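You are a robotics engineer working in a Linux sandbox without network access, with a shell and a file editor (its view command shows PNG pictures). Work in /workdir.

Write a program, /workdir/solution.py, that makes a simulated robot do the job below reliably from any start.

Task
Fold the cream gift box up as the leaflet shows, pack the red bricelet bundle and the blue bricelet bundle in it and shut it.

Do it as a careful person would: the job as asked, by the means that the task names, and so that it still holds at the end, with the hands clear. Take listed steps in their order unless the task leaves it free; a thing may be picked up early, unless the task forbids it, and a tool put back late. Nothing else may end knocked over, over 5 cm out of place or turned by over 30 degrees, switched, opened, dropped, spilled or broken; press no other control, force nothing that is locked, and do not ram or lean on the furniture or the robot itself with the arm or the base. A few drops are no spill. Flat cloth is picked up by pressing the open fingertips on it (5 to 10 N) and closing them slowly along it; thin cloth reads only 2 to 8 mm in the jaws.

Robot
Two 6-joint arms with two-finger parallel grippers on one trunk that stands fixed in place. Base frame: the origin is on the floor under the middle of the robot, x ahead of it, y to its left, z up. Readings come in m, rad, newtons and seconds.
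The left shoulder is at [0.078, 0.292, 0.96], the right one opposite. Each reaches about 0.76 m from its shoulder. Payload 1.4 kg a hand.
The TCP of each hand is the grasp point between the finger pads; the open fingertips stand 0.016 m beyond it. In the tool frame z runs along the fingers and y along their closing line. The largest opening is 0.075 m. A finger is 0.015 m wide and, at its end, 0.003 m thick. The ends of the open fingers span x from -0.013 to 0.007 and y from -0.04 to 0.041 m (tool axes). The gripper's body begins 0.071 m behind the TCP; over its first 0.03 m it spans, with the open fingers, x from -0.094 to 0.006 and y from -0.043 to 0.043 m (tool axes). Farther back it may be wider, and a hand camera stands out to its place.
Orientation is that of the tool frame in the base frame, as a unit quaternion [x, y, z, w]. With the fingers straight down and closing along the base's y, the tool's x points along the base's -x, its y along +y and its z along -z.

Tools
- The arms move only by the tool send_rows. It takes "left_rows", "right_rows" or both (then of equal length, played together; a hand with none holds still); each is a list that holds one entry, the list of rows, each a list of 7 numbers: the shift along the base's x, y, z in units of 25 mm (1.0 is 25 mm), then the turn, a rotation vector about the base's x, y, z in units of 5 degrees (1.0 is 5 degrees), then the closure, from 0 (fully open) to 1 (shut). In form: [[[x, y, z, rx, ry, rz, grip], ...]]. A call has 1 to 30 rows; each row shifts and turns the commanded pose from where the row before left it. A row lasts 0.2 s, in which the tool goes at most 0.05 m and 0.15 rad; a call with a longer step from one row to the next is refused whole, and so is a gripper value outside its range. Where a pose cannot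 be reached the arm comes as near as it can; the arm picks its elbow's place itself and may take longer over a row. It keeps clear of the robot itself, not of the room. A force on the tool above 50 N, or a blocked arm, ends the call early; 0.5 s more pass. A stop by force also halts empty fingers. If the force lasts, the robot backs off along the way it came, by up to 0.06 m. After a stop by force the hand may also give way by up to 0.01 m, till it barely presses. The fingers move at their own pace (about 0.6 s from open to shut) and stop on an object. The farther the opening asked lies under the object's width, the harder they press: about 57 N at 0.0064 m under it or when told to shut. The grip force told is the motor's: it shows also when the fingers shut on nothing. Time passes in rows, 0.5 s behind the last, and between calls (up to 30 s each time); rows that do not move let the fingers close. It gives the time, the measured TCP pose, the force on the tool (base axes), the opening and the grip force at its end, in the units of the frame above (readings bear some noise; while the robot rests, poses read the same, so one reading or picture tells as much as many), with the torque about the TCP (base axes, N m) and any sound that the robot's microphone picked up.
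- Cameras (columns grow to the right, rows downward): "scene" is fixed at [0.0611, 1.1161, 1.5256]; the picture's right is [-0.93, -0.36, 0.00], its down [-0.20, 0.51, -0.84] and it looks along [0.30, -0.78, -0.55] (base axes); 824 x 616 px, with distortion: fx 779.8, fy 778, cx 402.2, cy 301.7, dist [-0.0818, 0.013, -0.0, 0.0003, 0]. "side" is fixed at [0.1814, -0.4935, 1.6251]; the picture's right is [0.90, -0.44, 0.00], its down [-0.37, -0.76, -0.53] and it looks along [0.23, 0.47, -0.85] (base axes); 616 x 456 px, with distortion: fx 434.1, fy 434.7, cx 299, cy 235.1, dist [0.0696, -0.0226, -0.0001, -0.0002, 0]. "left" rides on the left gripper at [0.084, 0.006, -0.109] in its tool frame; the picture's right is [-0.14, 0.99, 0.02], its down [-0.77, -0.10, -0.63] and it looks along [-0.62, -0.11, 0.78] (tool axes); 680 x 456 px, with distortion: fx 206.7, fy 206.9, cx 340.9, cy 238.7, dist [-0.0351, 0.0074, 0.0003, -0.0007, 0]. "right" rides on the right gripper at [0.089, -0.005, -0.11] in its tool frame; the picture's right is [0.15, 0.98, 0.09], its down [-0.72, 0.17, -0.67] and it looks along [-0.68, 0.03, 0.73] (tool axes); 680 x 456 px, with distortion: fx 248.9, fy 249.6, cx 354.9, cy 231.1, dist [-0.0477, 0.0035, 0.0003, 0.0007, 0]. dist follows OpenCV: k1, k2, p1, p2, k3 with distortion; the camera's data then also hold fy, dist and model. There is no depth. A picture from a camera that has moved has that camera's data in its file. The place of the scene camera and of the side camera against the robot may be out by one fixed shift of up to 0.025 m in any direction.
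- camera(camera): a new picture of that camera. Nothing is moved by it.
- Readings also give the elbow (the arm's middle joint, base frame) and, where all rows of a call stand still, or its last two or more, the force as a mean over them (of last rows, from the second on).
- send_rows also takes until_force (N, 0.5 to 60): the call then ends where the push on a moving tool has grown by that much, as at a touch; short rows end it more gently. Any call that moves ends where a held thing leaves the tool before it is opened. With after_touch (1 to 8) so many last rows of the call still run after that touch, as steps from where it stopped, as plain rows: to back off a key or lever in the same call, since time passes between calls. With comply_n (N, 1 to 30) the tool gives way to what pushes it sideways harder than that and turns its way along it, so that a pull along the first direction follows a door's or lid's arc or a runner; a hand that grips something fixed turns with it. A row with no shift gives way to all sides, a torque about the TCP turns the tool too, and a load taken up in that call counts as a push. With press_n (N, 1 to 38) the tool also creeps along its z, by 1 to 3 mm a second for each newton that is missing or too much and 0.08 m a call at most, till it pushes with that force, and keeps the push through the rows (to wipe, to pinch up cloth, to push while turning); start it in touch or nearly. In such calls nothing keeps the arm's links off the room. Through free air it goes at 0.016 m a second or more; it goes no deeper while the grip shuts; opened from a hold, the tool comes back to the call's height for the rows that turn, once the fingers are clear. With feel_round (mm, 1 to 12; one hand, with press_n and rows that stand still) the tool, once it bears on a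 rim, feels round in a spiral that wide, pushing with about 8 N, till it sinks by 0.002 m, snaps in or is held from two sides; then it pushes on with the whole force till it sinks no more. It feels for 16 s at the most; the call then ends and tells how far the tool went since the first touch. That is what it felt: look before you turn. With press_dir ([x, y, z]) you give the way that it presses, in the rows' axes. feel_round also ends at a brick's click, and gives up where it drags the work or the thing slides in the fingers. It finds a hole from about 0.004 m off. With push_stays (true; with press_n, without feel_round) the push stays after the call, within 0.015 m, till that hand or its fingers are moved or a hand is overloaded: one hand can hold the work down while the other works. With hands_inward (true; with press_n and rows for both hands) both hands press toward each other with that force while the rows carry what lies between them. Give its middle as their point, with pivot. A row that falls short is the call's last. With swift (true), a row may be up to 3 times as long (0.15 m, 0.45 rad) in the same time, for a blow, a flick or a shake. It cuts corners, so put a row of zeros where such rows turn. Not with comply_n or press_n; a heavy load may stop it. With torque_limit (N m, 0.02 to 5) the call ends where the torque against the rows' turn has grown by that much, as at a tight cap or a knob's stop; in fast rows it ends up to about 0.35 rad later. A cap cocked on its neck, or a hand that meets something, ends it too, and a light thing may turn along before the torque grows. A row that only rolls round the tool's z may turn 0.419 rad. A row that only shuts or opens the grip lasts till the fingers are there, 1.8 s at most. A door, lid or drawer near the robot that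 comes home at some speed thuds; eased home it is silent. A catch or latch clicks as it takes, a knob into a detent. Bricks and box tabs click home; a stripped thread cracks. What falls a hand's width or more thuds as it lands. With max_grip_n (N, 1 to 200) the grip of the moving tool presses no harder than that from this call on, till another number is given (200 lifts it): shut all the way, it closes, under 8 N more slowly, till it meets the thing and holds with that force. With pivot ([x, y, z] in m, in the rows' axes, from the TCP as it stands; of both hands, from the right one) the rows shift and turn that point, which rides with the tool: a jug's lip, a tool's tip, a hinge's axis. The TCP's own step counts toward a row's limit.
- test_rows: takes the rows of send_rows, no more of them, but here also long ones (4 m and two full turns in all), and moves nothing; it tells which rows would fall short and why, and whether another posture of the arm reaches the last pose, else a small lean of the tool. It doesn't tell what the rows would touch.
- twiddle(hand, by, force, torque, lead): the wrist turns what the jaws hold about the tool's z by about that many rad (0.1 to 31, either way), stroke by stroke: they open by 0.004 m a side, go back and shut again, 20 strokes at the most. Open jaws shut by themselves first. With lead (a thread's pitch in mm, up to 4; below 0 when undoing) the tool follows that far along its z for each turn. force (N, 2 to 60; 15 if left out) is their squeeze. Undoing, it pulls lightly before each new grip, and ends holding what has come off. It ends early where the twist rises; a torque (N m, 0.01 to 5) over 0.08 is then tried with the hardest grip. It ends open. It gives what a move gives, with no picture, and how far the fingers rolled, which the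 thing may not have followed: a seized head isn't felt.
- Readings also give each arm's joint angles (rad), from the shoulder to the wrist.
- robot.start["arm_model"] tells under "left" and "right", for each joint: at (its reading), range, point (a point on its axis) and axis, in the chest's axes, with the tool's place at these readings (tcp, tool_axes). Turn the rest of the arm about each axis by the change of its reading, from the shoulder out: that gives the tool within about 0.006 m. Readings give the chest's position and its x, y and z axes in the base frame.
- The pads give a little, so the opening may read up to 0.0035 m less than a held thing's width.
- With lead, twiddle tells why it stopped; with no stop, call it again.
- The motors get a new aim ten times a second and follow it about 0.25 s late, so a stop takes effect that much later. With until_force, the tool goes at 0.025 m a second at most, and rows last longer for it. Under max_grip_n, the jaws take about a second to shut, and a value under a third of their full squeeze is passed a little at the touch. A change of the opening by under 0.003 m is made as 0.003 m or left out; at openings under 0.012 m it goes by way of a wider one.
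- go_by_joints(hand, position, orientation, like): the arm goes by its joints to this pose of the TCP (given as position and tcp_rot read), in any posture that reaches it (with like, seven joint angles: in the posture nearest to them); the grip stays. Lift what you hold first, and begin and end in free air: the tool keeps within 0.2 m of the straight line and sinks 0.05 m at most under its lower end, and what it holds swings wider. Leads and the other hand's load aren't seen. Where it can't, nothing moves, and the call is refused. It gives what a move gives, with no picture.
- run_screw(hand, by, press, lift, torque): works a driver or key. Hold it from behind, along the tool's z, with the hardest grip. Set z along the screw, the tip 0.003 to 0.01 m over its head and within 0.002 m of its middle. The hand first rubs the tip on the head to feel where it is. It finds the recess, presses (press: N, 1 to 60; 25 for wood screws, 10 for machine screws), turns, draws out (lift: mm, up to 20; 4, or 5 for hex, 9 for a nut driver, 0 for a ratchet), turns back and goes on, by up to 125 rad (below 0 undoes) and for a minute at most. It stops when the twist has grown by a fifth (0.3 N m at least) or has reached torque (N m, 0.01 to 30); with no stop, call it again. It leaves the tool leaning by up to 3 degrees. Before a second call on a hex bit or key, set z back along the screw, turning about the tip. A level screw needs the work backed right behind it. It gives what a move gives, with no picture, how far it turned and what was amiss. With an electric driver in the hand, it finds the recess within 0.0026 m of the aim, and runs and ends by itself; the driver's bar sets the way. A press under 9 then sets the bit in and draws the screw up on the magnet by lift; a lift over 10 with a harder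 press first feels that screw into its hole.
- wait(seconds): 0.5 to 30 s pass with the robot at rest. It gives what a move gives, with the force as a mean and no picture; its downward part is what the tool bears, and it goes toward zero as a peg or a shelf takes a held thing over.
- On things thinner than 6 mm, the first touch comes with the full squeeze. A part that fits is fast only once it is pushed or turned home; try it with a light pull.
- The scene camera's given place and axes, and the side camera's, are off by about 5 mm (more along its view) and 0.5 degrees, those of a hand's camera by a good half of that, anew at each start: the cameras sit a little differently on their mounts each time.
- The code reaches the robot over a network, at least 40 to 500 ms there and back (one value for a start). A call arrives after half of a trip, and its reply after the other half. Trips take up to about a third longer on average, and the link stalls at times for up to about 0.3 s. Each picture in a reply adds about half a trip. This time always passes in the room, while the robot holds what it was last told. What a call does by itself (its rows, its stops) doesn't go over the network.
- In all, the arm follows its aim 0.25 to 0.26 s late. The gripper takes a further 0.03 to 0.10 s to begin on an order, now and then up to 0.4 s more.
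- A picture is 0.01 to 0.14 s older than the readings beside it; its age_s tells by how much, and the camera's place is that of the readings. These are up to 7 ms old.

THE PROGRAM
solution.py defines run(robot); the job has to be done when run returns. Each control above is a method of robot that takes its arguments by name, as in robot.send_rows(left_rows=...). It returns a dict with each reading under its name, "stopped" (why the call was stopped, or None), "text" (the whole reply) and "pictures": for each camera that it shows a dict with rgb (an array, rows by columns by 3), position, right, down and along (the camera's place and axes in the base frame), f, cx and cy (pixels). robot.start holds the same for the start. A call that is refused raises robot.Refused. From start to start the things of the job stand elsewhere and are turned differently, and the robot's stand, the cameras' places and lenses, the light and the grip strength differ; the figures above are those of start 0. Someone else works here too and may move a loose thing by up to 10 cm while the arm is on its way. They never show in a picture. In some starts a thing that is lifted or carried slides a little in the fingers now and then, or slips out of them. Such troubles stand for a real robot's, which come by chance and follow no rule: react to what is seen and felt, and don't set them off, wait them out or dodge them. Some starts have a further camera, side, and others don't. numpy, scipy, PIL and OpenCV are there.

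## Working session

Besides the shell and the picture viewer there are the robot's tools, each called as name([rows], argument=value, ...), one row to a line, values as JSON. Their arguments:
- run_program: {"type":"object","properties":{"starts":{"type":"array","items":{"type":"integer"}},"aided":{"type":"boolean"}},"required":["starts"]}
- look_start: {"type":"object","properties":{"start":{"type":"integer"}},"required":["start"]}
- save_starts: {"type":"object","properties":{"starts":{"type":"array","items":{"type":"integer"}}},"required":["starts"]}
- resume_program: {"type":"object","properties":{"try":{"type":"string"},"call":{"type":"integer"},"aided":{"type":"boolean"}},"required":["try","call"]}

Start 0 reads:
time: 0.0
left_position: [0.2767, 0.1872, 1.0169]
left_tcp_rot: [0.001, 1.0, -0.001, 0.0]
left_wrist_force: [-0.5, 0.4, 0.4]
left_wrist_torque: [-0.01, 0.01, 0.01]
left_gripper_width: 0.075
left_finger_force: 0.1
left_joint angles: [0.407, 0.051, 0.0, 1.627, 1.463, 1.569, 0.407]
left_elbow: [0.0911, 0.287, 1.2239]
right_position: [0.2862, -0.4305, 0.9521]
right_tcp_rot: [0.002, 1.0, -0.006, -0.003]
right_wrist_force: [-0.3, -0.4, -0.1]
right_wrist_torque: [-0.02, 0.0, 0.0]
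right_gripper_width: 0.075
right_finger_force: 0.1
right_joint angles: [-0.442, 0.115, 0.0, 1.815, 1.213, 1.585, -0.438]
right_elbow: [0.105, -0.3222, 1.2221]
chest position: [0.0, 0.0001, 0.96]
chest axes: [[1.0, -0.0005, 0.0], [0.0005, 1.0, 0.0], [0.0, 0.0, 1.0]]
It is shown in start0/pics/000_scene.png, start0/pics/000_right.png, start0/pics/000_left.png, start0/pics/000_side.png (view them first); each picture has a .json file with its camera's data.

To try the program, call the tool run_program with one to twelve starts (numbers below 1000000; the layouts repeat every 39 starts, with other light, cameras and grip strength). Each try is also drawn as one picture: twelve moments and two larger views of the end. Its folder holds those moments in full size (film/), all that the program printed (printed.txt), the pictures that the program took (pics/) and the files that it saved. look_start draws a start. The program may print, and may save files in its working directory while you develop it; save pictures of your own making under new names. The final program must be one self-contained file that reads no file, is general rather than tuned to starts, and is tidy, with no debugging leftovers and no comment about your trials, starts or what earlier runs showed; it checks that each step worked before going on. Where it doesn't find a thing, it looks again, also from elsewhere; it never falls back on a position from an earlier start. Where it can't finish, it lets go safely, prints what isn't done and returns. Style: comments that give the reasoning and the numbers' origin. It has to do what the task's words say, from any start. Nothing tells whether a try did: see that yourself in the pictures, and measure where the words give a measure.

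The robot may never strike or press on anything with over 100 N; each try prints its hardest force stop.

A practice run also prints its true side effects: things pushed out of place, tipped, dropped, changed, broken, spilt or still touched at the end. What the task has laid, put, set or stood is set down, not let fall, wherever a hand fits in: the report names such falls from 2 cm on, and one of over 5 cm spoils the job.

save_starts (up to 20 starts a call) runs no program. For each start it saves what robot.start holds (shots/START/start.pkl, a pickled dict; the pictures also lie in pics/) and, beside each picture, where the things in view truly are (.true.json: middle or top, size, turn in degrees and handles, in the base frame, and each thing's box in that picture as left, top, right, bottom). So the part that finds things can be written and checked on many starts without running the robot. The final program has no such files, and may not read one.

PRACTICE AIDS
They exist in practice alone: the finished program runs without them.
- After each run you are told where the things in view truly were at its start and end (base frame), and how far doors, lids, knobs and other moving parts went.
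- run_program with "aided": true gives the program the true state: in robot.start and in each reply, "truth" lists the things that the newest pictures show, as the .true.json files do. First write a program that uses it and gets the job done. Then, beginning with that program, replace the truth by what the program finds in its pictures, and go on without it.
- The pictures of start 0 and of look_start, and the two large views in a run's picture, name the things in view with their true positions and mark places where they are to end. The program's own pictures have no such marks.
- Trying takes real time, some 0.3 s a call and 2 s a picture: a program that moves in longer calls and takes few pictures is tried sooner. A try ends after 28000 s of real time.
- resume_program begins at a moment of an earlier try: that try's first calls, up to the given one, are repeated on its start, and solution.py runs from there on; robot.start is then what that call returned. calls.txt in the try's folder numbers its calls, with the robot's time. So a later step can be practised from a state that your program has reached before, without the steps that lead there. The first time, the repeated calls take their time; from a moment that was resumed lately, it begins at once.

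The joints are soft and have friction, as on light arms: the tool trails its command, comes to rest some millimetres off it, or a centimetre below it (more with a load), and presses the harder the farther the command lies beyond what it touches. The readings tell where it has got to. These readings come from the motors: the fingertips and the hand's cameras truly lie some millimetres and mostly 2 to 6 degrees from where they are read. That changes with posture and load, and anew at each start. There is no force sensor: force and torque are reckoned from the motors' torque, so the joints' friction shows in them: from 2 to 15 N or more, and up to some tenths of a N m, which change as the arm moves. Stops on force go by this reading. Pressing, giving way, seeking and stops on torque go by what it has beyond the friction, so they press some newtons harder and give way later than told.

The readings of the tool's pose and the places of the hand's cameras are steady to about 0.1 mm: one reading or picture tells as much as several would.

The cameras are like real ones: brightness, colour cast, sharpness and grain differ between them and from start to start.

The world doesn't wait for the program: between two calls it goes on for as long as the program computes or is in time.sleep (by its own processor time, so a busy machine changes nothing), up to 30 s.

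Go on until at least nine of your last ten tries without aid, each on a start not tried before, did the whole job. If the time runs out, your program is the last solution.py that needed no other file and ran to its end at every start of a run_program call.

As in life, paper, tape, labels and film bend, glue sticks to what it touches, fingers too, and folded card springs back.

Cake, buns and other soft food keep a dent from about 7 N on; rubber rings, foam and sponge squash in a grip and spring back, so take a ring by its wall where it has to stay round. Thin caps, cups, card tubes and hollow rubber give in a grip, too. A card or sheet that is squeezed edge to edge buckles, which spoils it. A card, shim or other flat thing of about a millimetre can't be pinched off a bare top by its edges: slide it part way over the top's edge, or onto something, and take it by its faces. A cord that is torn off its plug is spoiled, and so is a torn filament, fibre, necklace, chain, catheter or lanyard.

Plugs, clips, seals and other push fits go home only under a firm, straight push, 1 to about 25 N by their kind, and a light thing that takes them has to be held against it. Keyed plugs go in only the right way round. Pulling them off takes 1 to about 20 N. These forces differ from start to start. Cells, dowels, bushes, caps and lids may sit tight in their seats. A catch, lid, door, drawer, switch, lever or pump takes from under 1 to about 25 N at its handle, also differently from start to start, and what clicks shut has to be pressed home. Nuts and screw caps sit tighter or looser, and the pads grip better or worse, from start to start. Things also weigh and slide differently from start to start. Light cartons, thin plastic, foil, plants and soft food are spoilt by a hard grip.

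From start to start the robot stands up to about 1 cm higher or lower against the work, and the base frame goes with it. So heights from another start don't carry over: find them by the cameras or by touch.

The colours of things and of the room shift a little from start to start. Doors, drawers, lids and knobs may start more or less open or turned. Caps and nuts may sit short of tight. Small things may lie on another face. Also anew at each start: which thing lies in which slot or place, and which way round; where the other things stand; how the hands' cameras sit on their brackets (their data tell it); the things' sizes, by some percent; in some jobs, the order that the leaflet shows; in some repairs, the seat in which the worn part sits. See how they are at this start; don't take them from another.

```bash
cd /workdir; ls -laR . | head -50; for f in start0/pics/*.json; do echo $f; cat $f; echo; done; nproc; free -g; python3 -c "import cv2, scipy, numpy; print(cv2.__version__, scipy.__version__, numpy.__version__)"; pip list 2>/dev/null
```

```text
.:
total 16
drwxr-xr-x  4 agent agent 4096 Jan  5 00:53 .
drwxr-xr-x 22 root  root  4096 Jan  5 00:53 ..
drwxr-xr-x  2 agent agent 4096 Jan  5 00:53 pics
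drwxr-xr-x  3 agent agent 4096 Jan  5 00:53 start0

./pics:
total 8
drwxr-xr-x 2 agent agent 4096 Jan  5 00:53 .
drwxr-xr-x 4 agent agent 4096 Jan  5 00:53 ..

./start0:
total 12
drwxr-xr-x 3 agent agent 4096 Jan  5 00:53 .
drwxr-xr-x 4 agent agent 4096 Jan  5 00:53 ..
drwxr-xr-x 2 agent agent 4096 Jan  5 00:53 pics

./start0/pics:
total 1936
drwxr-xr-x 2 agent agent   4096 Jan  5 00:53 .
drwxr-xr-x 3 agent agent   4096 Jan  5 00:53 ..
-rw-r--r-- 1 agent agent    275 Jan  1  1970 000_left.json
-rw-r--r-- 1 agent agent 458139 Jan  1  1970 000_left.png
-rw-r--r-- 1 agent agent    277 Jan  1  1970 000_right.json
-rw-r--r-- 1 agent agent 407394 Jan  1  1970 000_right.png
-rw-r--r-- 1 agent agent    274 Jan  1  1970 000_scene.json
-rw-r--r-- 1 agent agent 648871 Jan  1  1970 000_scene.png
-rw-r--r-- 1 agent agent    278 Jan  1  1970 000_side.json
-rw-r--r-- 1 agent agent 436526 Jan  1  1970 000_side.png
start0/pics/000_left.json
{"position": [0.1925, 0.193, 1.1255], "right": [0.1459, 0.9891, -0.0213], "down": [0.7733, -0.1005, 0.626], "along": [0.617, -0.1078, -0.7795], "f": 206.7, "cx": 340.9, "cy": 238.7, "fy": 206.9, "dist": [-0.0351, 0.0074, 0.0003, -0.0007, 0], "model": "radial", "age_s": 0.08}
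start0/pics/000_right.json
{"position": [0.1988, -0.4341, 1.0631], "right": [-0.1466, 0.9837, -0.1036], "down": [0.7234, 0.1781, 0.6671], "along": [0.6747, 0.0228, -0.7377], "f": 248.9, "cx": 354.9, "cy": 231.1, "fy": 249.6, "dist": [-0.0477, 0.0035, 0.0003, 0.0007, 0], "model": "radial", "age_s": 0.09}
start0/pics/000_scene.json
{"position": [0.0611, 1.1161, 1.5256], "right": [-0.9341, -0.3569, 0.0], "down": [-0.1957, 0.5122, -0.8363], "along": [0.2985, -0.7812, -0.5483], "f": 779.8, "cx": 402.2, "cy": 301.7, "fy": 778.0, "dist": [-0.0818, 0.013, -0.0, 0.0003, 0], "model": "radial", "age_s": 0.078}
start0/pics/000_side.json
{"position": [0.1814, -0.4935, 1.6251], "right": [0.8982, -0.4395, 0.0], "down": [-0.3733, -0.7629, -0.5278], "along": [0.232, 0.4741, -0.8494], "f": 434.1, "cx": 299.0, "cy": 235.1, "fy": 434.7, "dist": [0.0696, -0.0226, -0.0001, -0.0002, 0], "model": "radial", "age_s": 0.077}
2
               total        used        free      shared  buff/cache   available
Mem:               3           0           3           0           0           3
Swap:              0           0           0
4.12.0 1.16.1 2.3.5
```

View /workdir/start0/pics/000_scene.png

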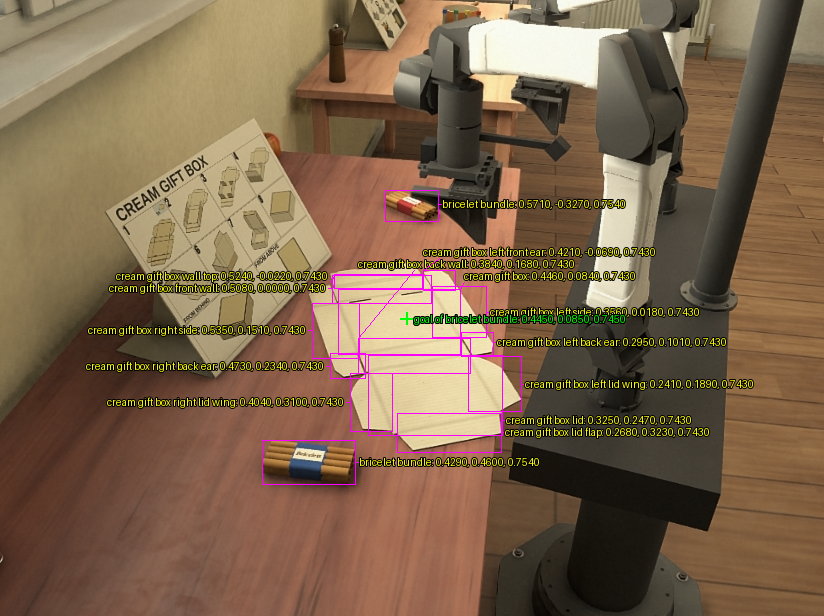

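View /workdir/start0/pics/000_side.png

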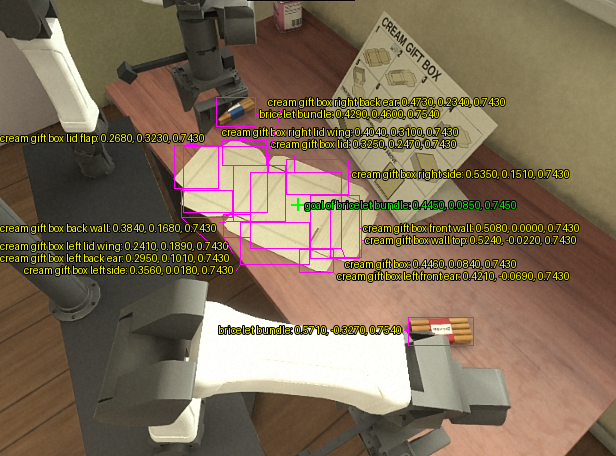

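View /workdir/start0/pics/000_left.png

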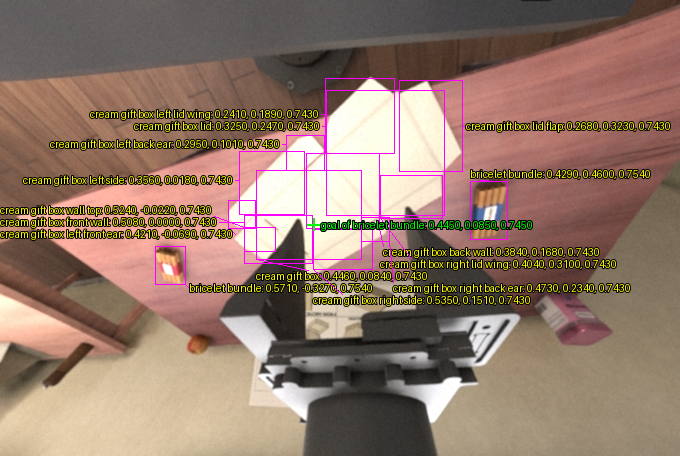

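View /workdir/start0/pics/000_right.png

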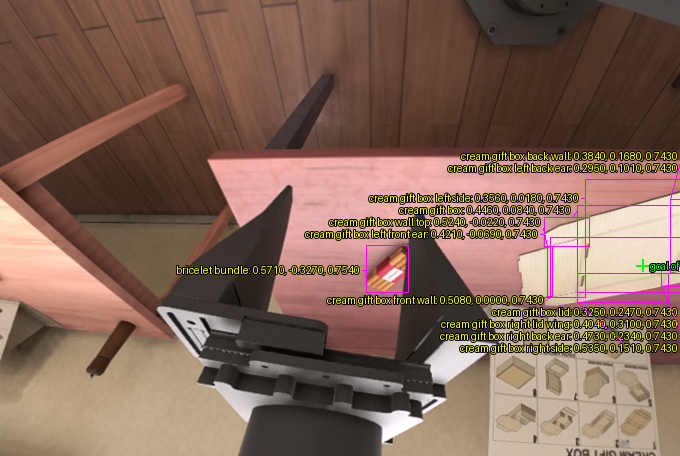

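save_starts(starts=[0,1,2,3,4,5,6,7,8,9,10,11,12,13,14,15,16,17,18,19])

```text
shots/0: start.pkl, pics/000_scene.true.json, pics/000_right.true.json, pics/000_left.true.json, pics/000_side.true.json
shots/1: start.pkl, pics/000_scene.true.json, pics/000_right.true.json, pics/000_left.true.json, pics/000_side.true.json
shots/2: start.pkl, pics/000_scene.true.json, pics/000_right.true.json, pics/000_left.true.json, pics/000_side.true.json
shots/3: start.pkl, pics/000_scene.true.json, pics/000_right.true.json, pics/000_left.true.json, pics/000_side.true.json
shots/4: start.pkl, pics/000_scene.true.json, pics/000_right.true.json, pics/000_left.true.json, pics/000_side.true.json
shots/5: start.pkl, pics/000_scene.true.json, pics/000_right.true.json, pics/000_left.true.json, pics/000_side.true.json
shots/6: start.pkl, pics/000_scene.true.json, pics/000_right.true.json, pics/000_left.true.json, pics/000_side.true.json
shots/7: start.pkl, pics/000_scene.true.json, pics/000_right.true.json, pics/000_left.true.json, pics/000_side.true.json
shots/8: start.pkl, pics/000_scene.true.json, pics/000_right.true.json, pics/000_left.true.json, pics/000_side.true.json
shots/9: start.pkl, pics/000_scene.true.json, pics/000_right.true.json, pics/000_left.true.json, pics/000_side.true.json
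shots/10: start.pkl, pics/000_scene.true.json, pics/000_right.true.json, pics/000_left.true.json, pics/000_side.true.json
shots/11: start.pkl, pics/000_scene.true.json, pics/000_right.true.json, pics/000_left.true.json, pics/000_side.true.json
shots/12: start.pkl, pics/000_scene.true.json, pics/000_right.true.json, pics/000_left.true.json, pics/000_side.true.json
shots/13: start.pkl, pics/000_scene.true.json, pics/000_right.true.json, pics/000_left.true.json, pics/000_side.true.json
shots/14: start.pkl, pics/000_scene.true.json, pics/000_right.true.json, pics/000_left.true.json, pics/000_side.true.json
shots/15: start.pkl, pics/000_scene.true.json, pics/000_right.true.json, pics/000_left.true.json, pics/000_side.true.json
shots/16: start.pkl, pics/000_scene.true.json, pics/000_right.true.json, pics/000_left.true.json, pics/000_side.true.json
shots/17: start.pkl, pics/000_scene.true.json, pics/000_right.true.json, pics/000_left.true.json, pics/000_side.true.json
shots/18: start.pkl, pics/000_scene.true.json, pics/000_right.true.json, pics/000_left.true.json, pics/000_side.true.json
shots/19: start.pkl, pics/000_scene.true.json, pics/000_right.true.json, pics/000_left.true.json, pics/000_side.true.json
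```

save_starts(starts=[20,21,22,23,24,25,26,27,28,29,30,31,32,33,34,35,36,37,38])

```text
shots/20: start.pkl, pics/000_scene.true.json, pics/000_right.true.json, pics/000_left.true.json, pics/000_side.true.json
shots/21: start.pkl, pics/000_scene.true.json, pics/000_right.true.json, pics/000_left.true.json, pics/000_side.true.json
shots/22: start.pkl, pics/000_scene.true.json, pics/000_right.true.json, pics/000_left.true.json, pics/000_side.true.json
shots/23: start.pkl, pics/000_scene.true.json, pics/000_right.true.json, pics/000_left.true.json, pics/000_side.true.json
shots/24: start.pkl, pics/000_scene.true.json, pics/000_right.true.json, pics/000_left.true.json, pics/000_side.true.json
shots/25: start.pkl, pics/000_scene.true.json, pics/000_right.true.json, pics/000_left.true.json, pics/000_side.true.json
shots/26: start.pkl, pics/000_scene.true.json, pics/000_right.true.json, pics/000_left.true.json, pics/000_side.true.json
shots/27: start.pkl, pics/000_scene.true.json, pics/000_right.true.json, pics/000_left.true.json, pics/000_side.true.json
shots/28: start.pkl, pics/000_scene.true.json, pics/000_right.true.json, pics/000_left.true.json, pics/000_side.true.json
shots/29: start.pkl, pics/000_scene.true.json, pics/000_right.true.json, pics/000_left.true.json, pics/000_side.true.json
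shots/30: start.pkl, pics/000_scene.true.json, pics/000_right.true.json, pics/000_left.true.json, pics/000_side.true.json
shots/31: start.pkl, pics/000_scene.true.json, pics/000_right.true.json, pics/000_left.true.json, pics/000_side.true.json
shots/32: start.pkl, pics/000_scene.true.json, pics/000_right.true.json, pics/000_left.true.json, pics/000_side.true.json
shots/33: start.pkl, pics/000_scene.true.json, pics/000_right.true.json, pics/000_left.true.json, pics/000_side.true.json
shots/34: start.pkl, pics/000_scene.true.json, pics/000_right.true.json, pics/000_left.true.json, pics/000_side.true.json
shots/35: start.pkl, pics/000_scene.true.json, pics/000_right.true.json, pics/000_left.true.json, pics/000_side.true.json
shots/36: start.pkl, pics/000_scene.true.json, pics/000_right.true.json, pics/000_left.true.json, pics/000_side.true.json
shots/37: start.pkl, pics/000_scene.true.json, pics/000_right.true.json, pics/000_left.true.json, pics/000_side.true.json
shots/38: start.pkl, pics/000_scene.true.json, pics/000_right.true.json, pics/000_left.true.json, pics/000_side.true.json
```

```bash
cd /workdir; ls shots/0 shots/0/pics; cat shots/0/pics/000_scene.true.json; echo; python3 -c "
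import pickle
s=pickle.load(open('shots/0/start.pkl','rb'))
for k,v in s.items():
    if k=='pictures':
        for c,p in v.items(): print(c,{a:(b if a!='rgb' else b.shape) for a,b in p.items()})
    else: print(k,':',v)
"
```

```text
shots/0:
pics
start.pkl

shots/0/pics:
000_left.json
000_left.png
000_left.true.json
000_right.json
000_right.png
000_right.true.json
000_scene.json
000_scene.png
000_scene.true.json
000_side.json
000_side.png
000_side.true.json
{"time_s": 0.0, "things": [{"name": "cream gift box", "centre": [0.446, 0.084, 0.743], "size": [0.174, 0.159, 0.003], "yaw": 37.0, "tilt": 0, "foot_top_z": [0.742, 0.745], "box": [338, 289, 460, 354]}, {"name": "bricelet bundle", "centre": [0.571, -0.327, 0.754], "size": [0.116, 0.049, 0.025], "yaw": 158.0, "tilt": 0, "foot_top_z": [0.742, 0.767], "box": [385, 190, 438, 221]}, {"name": "cream gift box inside", "top": [0.445, 0.085, 0.745], "size": [0.147, 0.122], "yaw": 37.0}, {"name": "bricelet bundle", "centre": [0.429, 0.46, 0.754], "size": [0.116, 0.049, 0.025], "yaw": -168.0, "tilt": 0, "foot_top_z": [0.742, 0.767], "box": [262, 440, 355, 484]}, {"name": "cream gift box left lid wing", "centre": [0.241, 0.189, 0.743], "handles": [[0.224, 0.189, 0.743]], "moves": "turns", "axis": [-0.6, 0.8, 0.0], "pivot": [0.258, 0.198, 0.743], "now": 0.0, "shut_open": [90.0, 0.0], "box": [468, 356, 521, 411]}, {"name": "cream gift box lid", "centre": [0.325, 0.247, 0.743], "moves": "turns", "axis": [0.8, 0.6, 0.0], "pivot": [0.369, 0.187, 0.743], "now": -0.0, "shut_open": [90.0, 0.0], "box": [368, 355, 502, 435]}, {"name": "cream gift box left back ear", "centre": [0.295, 0.101, 0.743], "handles": [[0.29, 0.123, 0.743]], "moves": "turns", "axis": [0.8, 0.6, 0.0], "pivot": [0.31, 0.079, 0.743], "now": 0.0, "shut_open": [90.0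, 0.0], "box": [461, 332, 493, 356]}, {"name": "cream gift box back wall", "centre": [0.384, 0.168, 0.743], "moves": "turns", "axis": [0.8, 0.6, 0.0], "pivot": [0.398, 0.148, 0.743], "now": -0.0, "shut_open": [90.0, 0.0], "box": [358, 338, 470, 373]}, {"name": "cream gift box lid flap", "centre": [0.268, 0.323, 0.743], "handles": [[0.261, 0.333, 0.743]], "moves": "turns", "axis": [0.8, 0.6, 0.0], "pivot": [0.28, 0.307, 0.743], "now": 0.0, "shut_open": [90.0, 0.0], "box": [397, 413, 501, 452]}, {"name": "cream gift box right lid wing", "centre": [0.404, 0.31, 0.743], "handles": [[0.409, 0.327, 0.743]], "moves": "turns", "axis": [0.6, -0.8, 0.0], "pivot": [0.391, 0.297, 0.743], "now": 0.0, "shut_open": [90.0, 0.0], "box": [350, 373, 392, 431]}, {"name": "cream gift box left side", "centre": [0.356, 0.018, 0.743], "moves": "turns", "axis": [-0.6, 0.8, 0.0], "pivot": [0.376, 0.032, 0.743], "now": 0.0, "shut_open": [90.0, 0.0], "box": [432, 286, 486, 337]}, {"name": "cream gift box right back ear", "centre": [0.473, 0.234, 0.743], "handles": [[0.458, 0.248, 0.743]], "moves": "turns", "axis": [0.8, 0.6, 0.0], "pivot": [0.49, 0.212, 0.743], "now": 0.0, "shut_open": [90.0, 0.0], "box": [330, 353, 365, 378]}, {"name": "cream gift box right side", "centre": [0.535, 0.151, 0.743], "moves": "turns", "axis": [0.6, -0.8, 0.0], "pivot": [0.516, 0.136, 0.743], "now": 0.0, "shut_open": [90.0, 0.0], "box": [312, 303, 359, 358]}, {"name": "cream gift box left front ear", "centre": [0.421, -0.069, 0.743], "handles": [[0.443, -0.082, 0.743]], "moves": "turns", "axis": [-0.8, -0.6, 0.0], "pivot": [0.401, -0.044, 0.743], "now": -0.0, "shut_open": [90.0, 0.0], "box": [423, 270, 455, 290]}, {"name": "cream gift box front wall", "centre": [0.508, 0.0, 0.743], "moves": "turns", "axis": [-0.8, -0.6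, 0.0], "pivot": [0.493, 0.02, 0.743], "now": -0.0, "shut_open": [90.0, 0.0], "box": [332, 275, 431, 303]}, {"name": "cream gift box wall top", "centre": [0.524, -0.022, 0.743], "moves": "turns", "axis": [-0.8, -0.6, 0.0], "pivot": [0.522, -0.019, 0.743], "now": -0.0, "shut_open": [90.0, 0.0], "box": [334, 274, 422, 288]}]}
stopped : None
text : time: 0.0
left_position: [0.2767, 0.1872, 1.0169]
left_tcp_rot: [0.001, 1.0, -0.001, 0.0]
left_wrist_force: [-0.5, 0.4, 0.4]
left_wrist_torque: [-0.01, 0.01, 0.01]
left_gripper_width: 0.075
left_finger_force: 0.1
left_joint angles: [0.407, 0.051, 0.0, 1.627, 1.463, 1.569, 0.407]
left_elbow: [0.0911, 0.287, 1.2239]
right_position: [0.2862, -0.4305, 0.9521]
right_tcp_rot: [0.002, 1.0, -0.006, -0.003]
right_wrist_force: [-0.3, -0.4, -0.1]
right_wrist_torque: [-0.02, 0.0, 0.0]
right_gripper_width: 0.075
right_finger_force: 0.1
right_joint angles: [-0.442, 0.115, 0.0, 1.815, 1.213, 1.585, -0.438]
right_elbow: [0.105, -0.3222, 1.2221]
chest position: [0.0, 0.0001, 0.96]
chest axes: [[1.0, -0.0005, 0.0], [0.0005, 1.0, 0.0], [0.0, 0.0, 1.0]]
time : 0.0
left_position : [0.2767, 0.1872, 1.0169]
left_tcp_rot : [0.001, 1.0, -0.001, 0.0]
left_wrist_force : [-0.5, 0.4, 0.4]
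left_wrist_torque : [-0.01, 0.01, 0.01]
left_gripper_width : 0.075
left_finger_force : 0.1
left_joint angles : [0.407, 0.051, 0.0, 1.627, 1.463, 1.569, 0.407]
left_elbow : [0.0911, 0.287, 1.2239]
right_position : [0.2862, -0.4305, 0.9521]
right_tcp_rot : [0.002, 1.0, -0.006, -0.003]
right_wrist_force : [-0.3, -0.4, -0.1]
right_wrist_torque : [-0.02, 0.0, 0.0]
right_gripper_width : 0.075
right_finger_force : 0.1
right_joint angles : [-0.442, 0.115, 0.0, 1.815, 1.213, 1.585, -0.438]
right_elbow : [0.105, -0.3222, 1.2221]
chest position : [0.0, 0.0001, 0.96]
chest axes : [[1.0, -0.0005, 0.0], [0.0005, 1.0, 0.0], [0.0, 0.0, 1.0]]
scene {'position': array([0.0611, 1.1161, 1.5256]), 'right': array([-0.9341, -0.3569,  0.    ]), 'down': array([-0.1957,  0.5122, -0.8363]), 'along': array([ 0.2985, -0.7812, -0.5483]), 'f': 779.8, 'cx': 402.2, 'cy': 301.7, 'fy': 778.0, 'dist': array([-0.0818,  0.013 , -0.    ,  0.0003,  0.    ]), 'model': 'radial', 'age_s': 0.078, 'rgb': (616, 824, 3)}
right {'position': array([ 0.1988, -0.4341,  1.0631]), 'right': array([-0.1466,  0.9837, -0.1036]), 'down': array([0.7234, 0.1781, 0.6671]), 'along': array([ 0.6747,  0.0228, -0.7377]), 'f': 248.9, 'cx': 354.9, 'cy': 231.1, 'fy': 249.6, 'dist': array([-0.0477,  0.0035,  0.0003,  0.0007,  0.    ]), 'model': 'radial', 'age_s': 0.09, 'rgb': (456, 680, 3)}
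left {'position': array([0.1925, 0.193 , 1.1255]), 'right': array([ 0.1459,  0.9891, -0.0213]), 'down': array([ 0.7733, -0.1005,  0.626 ]), 'along': array([ 0.617 , -0.1078, -0.7795]), 'f': 206.7, 'cx': 340.9, 'cy': 238.7, 'fy': 206.9, 'dist': array([-0.0351,  0.0074,  0.0003, -0.0007,  0.    ]), 'model': 'radial', 'age_s': 0.08, 'rgb': (456, 680, 3)}
side {'position': array([ 0.1814, -0.4935,  1.6251]), 'right': array([ 0.8982, -0.4395,  0.    ]), 'down': array([-0.3733, -0.7629, -0.5278]), 'along': array([ 0.232 ,  0.4741, -0.8494]), 'f': 434.1, 'cx': 299.0, 'cy': 235.1, 'fy': 434.7, 'dist': array([ 0.0696, -0.0226, -0.0001, -0.0002,  0.    ]), 'model': 'radial', 'age_s': 0.077, 'rgb': (456, 616, 3)}
arm_model : {'left': {'at': [0.40666, 0.05131, 0.0, 1.627, 1.46189, 1.5687, 0.40614], 'range': [[-2.58309, 3.01942], [-1.53589, 2.05949], [0.0, 0.0], [0.03491, 3.05433], [-1.53589, 1.53589], [0.03491, 3.10669], [-2.05949, 2.05949]], 'point': [[0.06, 0.3, -0.0409], [0.0784, 0.2921, 0.0], [0.0784, 0.2921, 0.0], [0.0908, 0.2867, 0.2637], [0.3204, 0.1878, 0.297], [0.3568, 0.1722, 0.223], [0.3205, 0.1877, 0.1877]], 'axis': [[0.0, 0.0, -1.0], [0.3956, 0.9184, 0.0], [0.0, 0.0, 0.0], [0.3956, 0.9184, 0.0], [0.3956, 0.9184, 0.0], [0.9184, -0.3956, 0.0012], [-0.0003, 0.0023, 1.0]], 'slides': [False, False, False, False, False, False, False], 'tcp': [0.2766, 0.1874, 0.0567], 'tool_axes': [[-1.0, 0.0005, -0.0003], [0.0005, 1.0, -0.0023], [0.0003, -0.0023, -1.0]]}, 'right': {'at': [-0.44192, 0.11572, 0.0, 1.81549, 1.21248, 1.58493, -0.43895], 'range': [[-2.58309, 3.01942], [-1.53589, 2.05949], [0.0, 0.0], [0.03491, 3.05433], [-1.53589, 1.53589], [0.03491, 3.10669], [-2.05949, 2.05949]], 'point': [[0.06, -0.3, -0.0409], [0.0781, -0.3085, 0.0], [0.0781, -0.3085, 0.0], [0.1056, -0.3216, 0.2622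], [0.332, -0.4286, 0.232], [0.3676, -0.4455, 0.1579], [0.3316, -0.429, 0.1227]], 'axis': [[0.0, 0.0, 1.0], [0.4276, 0.904, 0.0], [0.0, 0.0, 0.0], [0.4276, 0.904, 0.0], [0.4276, 0.904, 0.0], [-0.904, 0.4276, 0.002], [-0.0078, -0.0119, -0.9999]], 'slides': [False, False, False, False, False, False, False], 'tcp': [0.2866, -0.4304, -0.008], 'tool_axes': [[-1.0, 0.003, 0.0078], [0.0029, 0.9999, -0.0119], [-0.0078, -0.0119, -0.9999]]}}
```

```bash
cd /workdir; mkdir -p tmp; cat > tmp/ov.py <<'E'
import pickle, json, glob, numpy as np
for s in range(39):
    T={}
    B=[]
    for f in glob.glob(f'shots/{s}/pics/*.true.json'):
        for t in json.load(open(f))['things']:
            if 'bundle' in t['name']:
                k=tuple(t['centre']); T[k]=t
            else: T[t['name']]=t
    st=pickle.load(open(f'shots/{s}/start.pkl','rb'))
    b=T['cream gift box']
    print(s,b['centre'],b['size'],b['yaw'],T['cream gift box inside']['size'] if 'cream gift box inside' in T else None,[(k[:2],T[k]['yaw'],T[k]['size']) for k in T if isinstance(k,tuple)], list(st['pictures']), [k for k in T if isinstance(k,str) and 'cream' not in k])
E
python3 tmp/ov.py
python3 - <<'E'
import cv2, numpy as np, pickle
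ims=[cv2.resize(pickle.load(open(f'/workdir/shots/{s}/start.pkl','rb'))['pictures']['scene']['rgb'][...,::-1],(494,370),interpolation=cv2.INTER_AREA) for s in range(12)]
cv2.imwrite('/workdir/tmp/m.png',np.vstack([np.hstack(ims[i*4:i*4+4]) for i in range(3)]))
E
```

```text
0 [0.446, 0.084, 0.743] [0.174, 0.159, 0.003] 37.0 [0.147, 0.122] [((0.571, -0.327), 158.0, [0.116, 0.049, 0.025]), ((0.429, 0.46), -168.0, [0.116, 0.049, 0.025])] ['scene', 'right', 'left', 'side'] []
1 [0.419, -0.011, 0.738] [0.172, 0.174, 0.003] -23.0 [0.145, 0.137] [((0.39, 0.483), 30.0, [0.116, 0.049, 0.025]), ((0.528, -0.278), -89.0, [0.116, 0.049, 0.025])] ['scene', 'right', 'left', 'side'] []
2 [0.373, 0.091, 0.733] [0.174, 0.175, 0.003] 39.0 [0.148, 0.138] [((0.514, -0.223), 11.0, [0.116, 0.049, 0.025]), ((0.431, 0.522), -150.0, [0.116, 0.049, 0.025])] ['scene', 'right', 'left', 'side'] []
3 [0.289, -0.045, 0.745] [0.154, 0.183, 0.003] -9.0 [0.127, 0.146] [((0.48, 0.352), -79.0, [0.116, 0.049, 0.025]), ((0.455, -0.346), -110.0, [0.116, 0.049, 0.025])] ['scene', 'right', 'left', 'side'] []
4 [0.526, 0.209, 0.733] [0.173, 0.173, 0.003] 124.0 [0.146, 0.136] [((0.449, 0.43), -139.0, [0.116, 0.049, 0.025]), ((0.575, -0.292), -153.0, [0.116, 0.049, 0.025])] ['scene', 'right', 'left', 'side'] []
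5 [0.382, 0.088, 0.747] [0.168, 0.17, 0.003] 16.0 [0.141, 0.133] [((0.535, -0.159), 73.0, [0.116, 0.049, 0.025]), ((0.261, 0.503), -125.0, [0.116, 0.049, 0.025])] ['scene', 'right', 'left', 'side'] ['leaflet']
6 [0.428, 0.039, 0.744] [0.162, 0.179, 0.003] 150.0 [0.135, 0.142] [((0.291, 0.386), 156.0, [0.116, 0.049, 0.025]), ((0.586, -0.176), 22.0, [0.116, 0.049, 0.025])] ['scene', 'right', 'left', 'side'] []
7 [0.36, 0.032, 0.745] [0.161, 0.181, 0.003] 37.0 [0.135, 0.144] [((0.241, 0.45), -22.0, [0.116, 0.049, 0.025]), ((0.361, -0.273), 41.0, [0.116, 0.049, 0.025])] ['scene', 'right', 'left', 'side'] []
8 [0.372, -0.035, 0.751] [0.166, 0.172, 0.003] -13.0 [0.139, 0.135] [((0.263, -0.371), -84.0, [0.116, 0.049, 0.025]), ((0.394, 0.368), 19.0, [0.116, 0.049, 0.025])] ['scene', 'right', 'left', 'side'] []
9 [0.405, -0.016, 0.738] [0.151, 0.168, 0.003] 6.0 [0.125, 0.131] [((0.553, -0.382), -113.0, [0.116, 0.049, 0.025]), ((0.401, 0.48), -152.0, [0.116, 0.049, 0.025])] ['scene', 'right', 'left', 'side'] []
10 [0.432, -0.009, 0.747] [0.148, 0.179, 0.003] 2.0 [0.121, 0.142] [((0.614, 0.439), 29.0, [0.116, 0.049, 0.025]), ((0.417, -0.289), -173.0, [0.116, 0.049, 0.025])] ['scene', 'right', 'left', 'side'] []
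11 [0.385, -0.006, 0.745] [0.148, 0.161, 0.003] 19.0 [0.121, 0.124] [((0.35, -0.387), -10.0, [0.116, 0.049, 0.025]), ((0.462, 0.348), -135.0, [0.116, 0.049, 0.025])] ['scene', 'right', 'left', 'side'] []
12 [0.456, 0.023, 0.75] [0.161, 0.168, 0.003] 4.0 [0.134, 0.132] [((0.434, 0.488), 99.0, [0.116, 0.049, 0.025]), ((0.65, -0.177), -147.0, [0.116, 0.049, 0.025])] ['scene', 'right', 'left', 'side'] []
13 [0.447, -0.053, 0.746] [0.168, 0.166, 0.003] 19.0 [0.141, 0.129] [((0.299, 0.455), -103.0, [0.116, 0.049, 0.025]), ((0.389, -0.306), 120.0, [0.116, 0.049, 0.025])] ['scene', 'right', 'left', 'side'] []
14 [0.478, 0.112, 0.739] [0.171, 0.181, 0.003] 14.0 [0.145, 0.144] [((0.663, -0.253), 64.0, [0.116, 0.049, 0.025]), ((0.36, 0.529), -3.0, [0.116, 0.049, 0.025])] ['scene', 'right', 'left', 'side'] []
15 [0.394, -0.182, 0.75] [0.179, 0.18, 0.003] 15.0 [0.152, 0.143] [((0.523, 0.233), -124.0, [0.116, 0.049, 0.025]), ((0.364, -0.457), -21.0, [0.116, 0.049, 0.025])] ['scene', 'right', 'left', 'side'] []
16 [0.471, 0.039, 0.749] [0.171, 0.16, 0.003] -29.0 [0.144, 0.123] [((0.349, 0.429), -177.0, [0.116, 0.049, 0.025]), ((0.51, -0.299), 167.0, [0.116, 0.049, 0.025])] ['scene', 'right', 'left', 'side'] []
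17 [0.434, -0.083, 0.743] [0.15, 0.174, 0.003] 111.0 [0.123, 0.137] [((0.408, 0.148), -26.0, [0.116, 0.049, 0.025]), ((0.432, -0.514), 163.0, [0.116, 0.049, 0.025])] ['scene', 'right', 'left', 'side'] []
18 [0.36, -0.004, 0.744] [0.156, 0.165, 0.003] -11.0 [0.129, 0.128] [((0.384, 0.414), -58.0, [0.116, 0.049, 0.025]), ((0.381, -0.304), -8.0, [0.116, 0.049, 0.025])] ['scene', 'right', 'left', 'side'] []
19 [0.347, -0.043, 0.74] [0.167, 0.177, 0.003] -139.0 [0.141, 0.14] [((0.333, 0.234), 18.0, [0.116, 0.049, 0.025]), ((0.354, -0.353), 126.0, [0.116, 0.049, 0.025])] ['scene', 'right', 'left', 'side'] []
20 [0.368, 0.206, 0.736] [0.153, 0.173, 0.003] -157.0 [0.126, 0.136] [((0.484, 0.497), 114.0, [0.116, 0.049, 0.025]), ((0.614, -0.13), 59.0, [0.116, 0.049, 0.025])] ['scene', 'right', 'left', 'side'] []
21 [0.357, -0.061, 0.732] [0.148, 0.163, 0.003] -18.0 [0.121, 0.126] [((0.394, 0.393), 160.0, [0.116, 0.049, 0.025]), ((0.416, -0.471), 73.0, [0.116, 0.049, 0.025])] ['scene', 'right', 'left', 'side'] []
22 [0.356, -0.189, 0.735] [0.16, 0.186, 0.003] -6.0 [0.133, 0.149] [((0.405, -0.531), -165.0, [0.116, 0.049, 0.025]), ((0.438, 0.285), 103.0, [0.116, 0.049, 0.025])] ['scene', 'right', 'left', 'side'] []
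23 [0.437, 0.068, 0.739] [0.159, 0.167, 0.003] 9.0 [0.133, 0.13] [((0.288, 0.515), 178.0, [0.116, 0.049, 0.025]), ((0.512, -0.244), 112.0, [0.116, 0.049, 0.025])] ['scene', 'right', 'left', 'side'] []
24 [0.555, 0.071, 0.738] [0.148, 0.184, 0.003] 41.0 [0.121, 0.147] [((0.562, -0.37), -112.0, [0.116, 0.049, 0.025]), ((0.497, 0.44), -125.0, [0.116, 0.049, 0.025])] ['scene', 'right', 'left', 'side'] []
25 [0.427, -0.095, 0.749] [0.158, 0.16, 0.003] 26.0 [0.131, 0.123] [((0.506, 0.304), -173.0, [0.116, 0.049, 0.025]), ((0.522, -0.369), 162.0, [0.116, 0.049, 0.025])] ['scene', 'right', 'left', 'side'] []
26 [0.454, -0.023, 0.735] [0.167, 0.187, 0.003] 8.0 [0.14, 0.15] [((0.575, 0.382), -178.0, [0.116, 0.049, 0.025]), ((0.354, -0.282), -144.0, [0.116, 0.049, 0.025])] ['scene', 'right', 'left', 'side'] []
27 [0.369, 0.127, 0.751] [0.162, 0.176, 0.003] -6.0 [0.135, 0.139] [((0.362, 0.552), 13.0, [0.116, 0.049, 0.025]), ((0.408, -0.265), 31.0, [0.116, 0.049, 0.025])] ['scene', 'right', 'left', 'side'] []
28 [0.475, 0.1, 0.737] [0.174, 0.172, 0.003] -175.0 [0.148, 0.135] [((0.401, -0.303), -103.0, [0.116, 0.049, 0.025]), ((0.519, 0.359), -20.0, [0.116, 0.049, 0.025])] ['scene', 'right', 'left', 'side'] []
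29 [0.512, -0.146, 0.743] [0.166, 0.182, 0.003] 0.0 [0.14, 0.145] [((0.467, -0.45), -73.0, [0.116, 0.049, 0.025]), ((0.42, 0.341), -32.0, [0.116, 0.049, 0.025])] ['scene', 'right', 'left', 'side'] []
30 [0.417, 0.071, 0.747] [0.155, 0.188, 0.003] 71.0 [0.128, 0.151] [((0.251, 0.445), 61.0, [0.116, 0.049, 0.025]), ((0.311, -0.198), 21.0, [0.116, 0.049, 0.025])] ['scene', 'right', 'left', 'side'] []
31 [0.372, -0.019, 0.732] [0.172, 0.174, 0.003] -6.0 [0.145, 0.137] [((0.385, -0.36), -84.0, [0.116, 0.049, 0.025]), ((0.484, 0.356), 10.0, [0.116, 0.049, 0.025])] ['scene', 'right', 'left', 'side'] []
32 [0.467, -0.099, 0.742] [0.151, 0.188, 0.003] 7.0 [0.125, 0.151] [((0.456, -0.484), -68.0, [0.116, 0.049, 0.025]), ((0.52, 0.284), 174.0, [0.116, 0.049, 0.025])] ['scene', 'right', 'left', 'side'] []
33 [0.403, 0.006, 0.737] [0.159, 0.165, 0.003] 11.0 [0.132, 0.128] [((0.466, 0.465), -111.0, [0.116, 0.049, 0.025]), ((0.458, -0.26), -162.0, [0.116, 0.049, 0.025])] ['scene', 'right', 'left', 'side'] []
34 [0.477, -0.126, 0.735] [0.152, 0.162, 0.003] -25.0 [0.126, 0.125] [((0.599, -0.475), -37.0, [0.116, 0.049, 0.025]), ((0.543, 0.279), -138.0, [0.116, 0.049, 0.025])] ['scene', 'right', 'left', 'side'] []
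35 [0.351, 0.206, 0.738] [0.153, 0.184, 0.003] 11.0 [0.126, 0.147] [((0.311, -0.108), 2.0, [0.116, 0.049, 0.025]), ((0.271, 0.616), -11.0, [0.116, 0.049, 0.025])] ['scene', 'right', 'left', 'side'] []
36 [0.51, -0.091, 0.738] [0.175, 0.178, 0.003] -14.0 [0.148, 0.141] [((0.507, 0.412), -135.0, [0.116, 0.049, 0.025]), ((0.395, -0.371), -154.0, [0.116, 0.049, 0.025])] ['scene', 'right', 'left', 'side'] []
37 [0.501, -0.181, 0.735] [0.169, 0.173, 0.003] -23.0 [0.142, 0.136] [((0.681, 0.257), -63.0, [0.116, 0.049, 0.025]), ((0.357, -0.474), 97.0, [0.116, 0.049, 0.025])] ['scene', 'right', 'left', 'side'] []
38 [0.358, 0.011, 0.745] [0.174, 0.185, 0.003] 14.0 [0.147, 0.148] [((0.353, -0.347), 147.0, [0.116, 0.049, 0.025]), ((0.369, 0.41), -49.0, [0.116, 0.049, 0.025])] ['scene', 'right', 'left', 'side'] []
```

View /workdir/tmp/m.png

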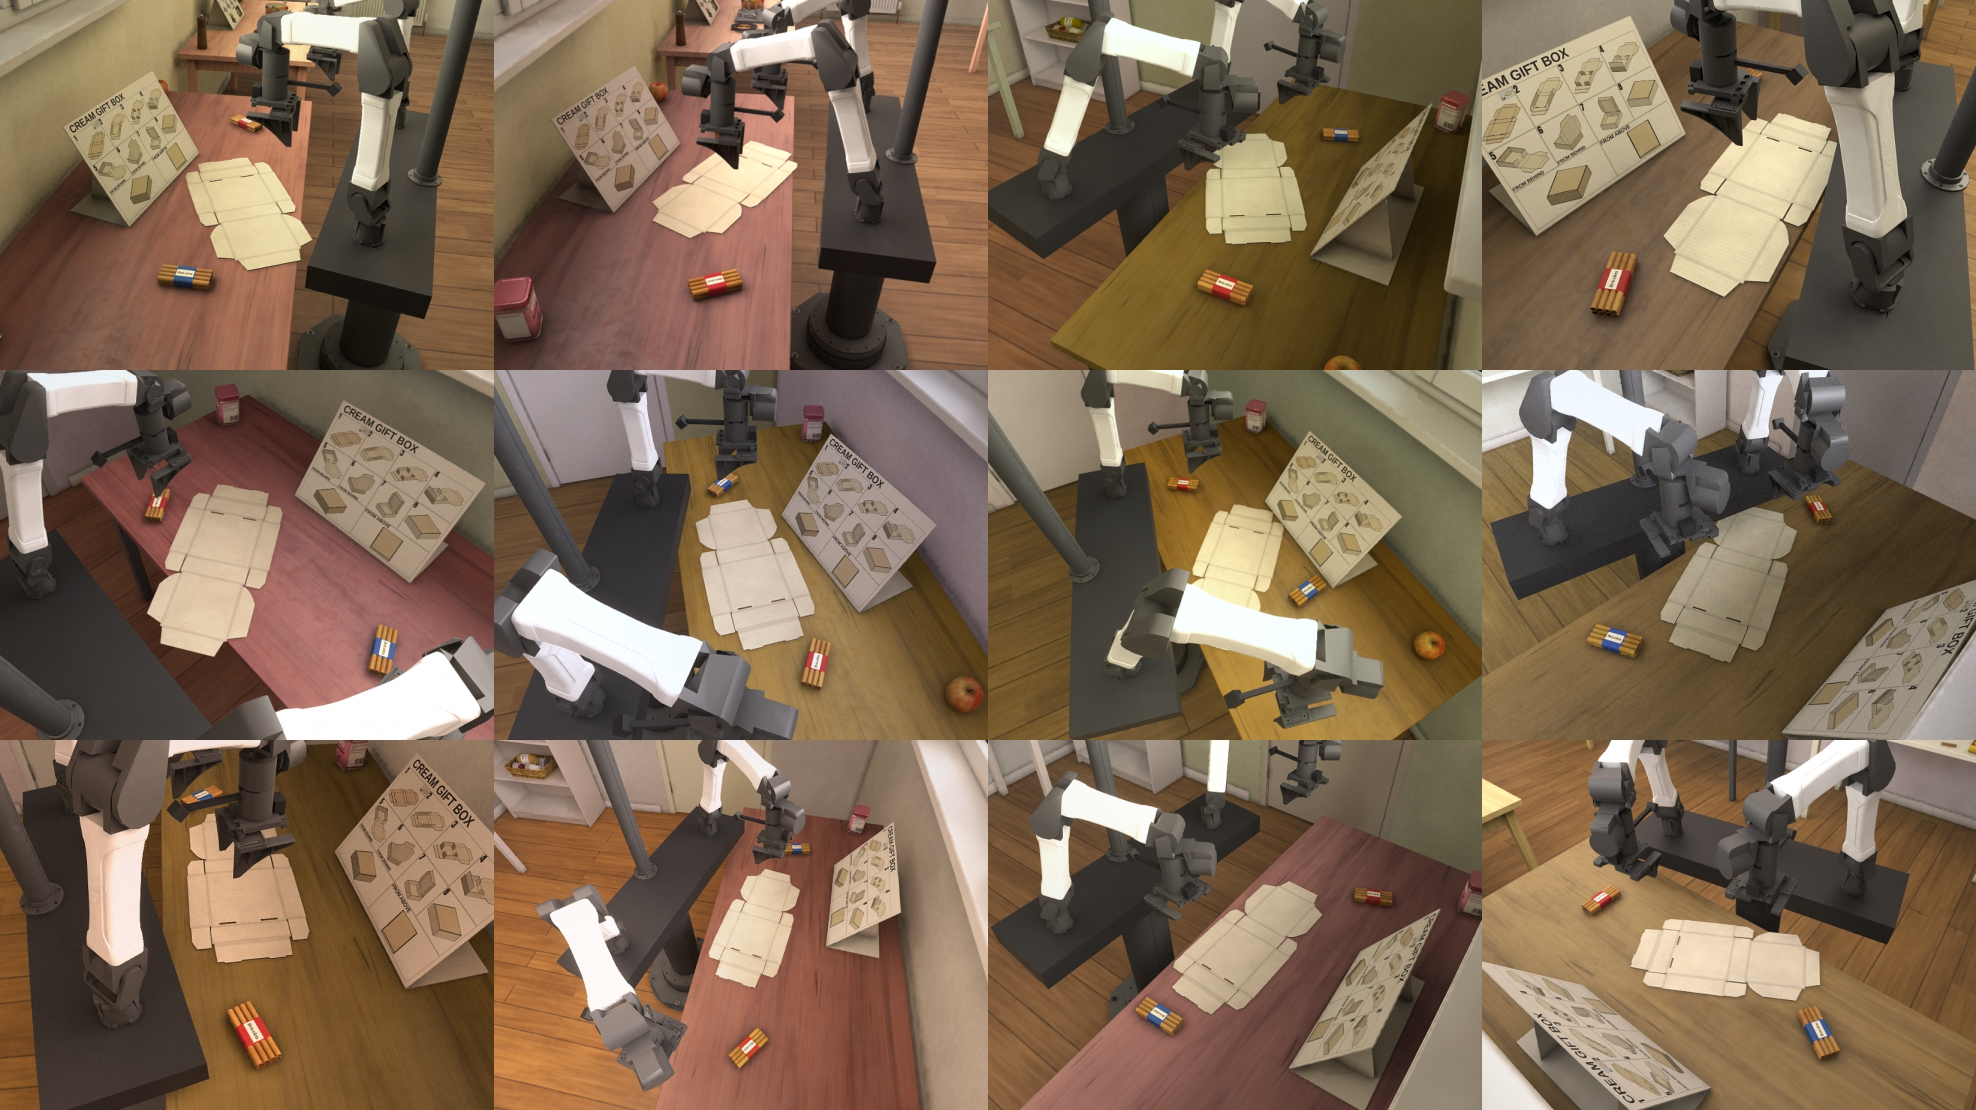

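```bash
cd /workdir; python3 - <<'E'
import cv2, numpy as np, pickle
ims=[cv2.resize(pickle.load(open(f'/workdir/shots/{s}/start.pkl','rb'))['pictures']['scene']['rgb'][...,::-1],(330,246),interpolation=cv2.INTER_AREA) for s in range(12,39)]
for i,im in enumerate(ims): cv2.putText(im,str(i+12),(5,20),0,0.7,(0,255,255),2)
ims+= [ims[0]*0]*3
cv2.imwrite('/workdir/tmp/m.png',np.vstack([np.hstack(ims[i*6:i*6+6]) for i in range(5)]))
E
grep -o '"name": "leaflet[^}]*' shots/5/pics/*.true.json; cat shots/*/pics/*.true.json | grep -o '"name": "[^"]*"' | sort | uniq -c
```

```text
shots/5/pics/000_left.true.json:"name": "leaflet", "centre": [0.65, 0.218, 0.878], "size": [0.42, 0.193, 0.265], "yaw": -62.0, "tilt": 0, "foot_top_z": [0.745, 1.011], "box": [248, 205, 507, 468]
shots/5/pics/000_right.true.json:"name": "leaflet", "centre": [0.65, 0.218, 0.878], "size": [0.42, 0.193, 0.265], "yaw": -62.0, "tilt": 0, "foot_top_z": [0.745, 1.011], "box": [492, 281, 723, 500]
shots/5/pics/000_scene.true.json:"name": "leaflet", "centre": [0.65, 0.218, 0.878], "size": [0.42, 0.193, 0.265], "yaw": -62.0, "tilt": 0, "foot_top_z": [0.745, 1.011], "box": [479, 106, 738, 406]
shots/5/pics/000_side.true.json:"name": "leaflet", "centre": [0.65, 0.218, 0.878], "size": [0.42, 0.193, 0.265], "yaw": -62.0, "tilt": 0, "foot_top_z": [0.745, 1.011], "box": [-7, 189, 279, 449]
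    312 "name": "bricelet bundle"
    128 "name": "cream gift box back wall"
    140 "name": "cream gift box front wall"
    124 "name": "cream gift box inner wall"
    156 "name": "cream gift box inside"
    124 "name": "cream gift box left back ear"
    136 "name": "cream gift box left front ear"
    132 "name": "cream gift box left lid wing"
    140 "name": "cream gift box left side"
    136 "name": "cream gift box lid flap"
    132 "name": "cream gift box lid"
    120 "name": "cream gift box right back ear"
     80 "name": "cream gift box right front ear"
    100 "name": "cream gift box right lid wing"
    120 "name": "cream gift box right side"
    124 "name": "cream gift box wall top"
    156 "name": "cream gift box"
      4 "name": "leaflet"
```

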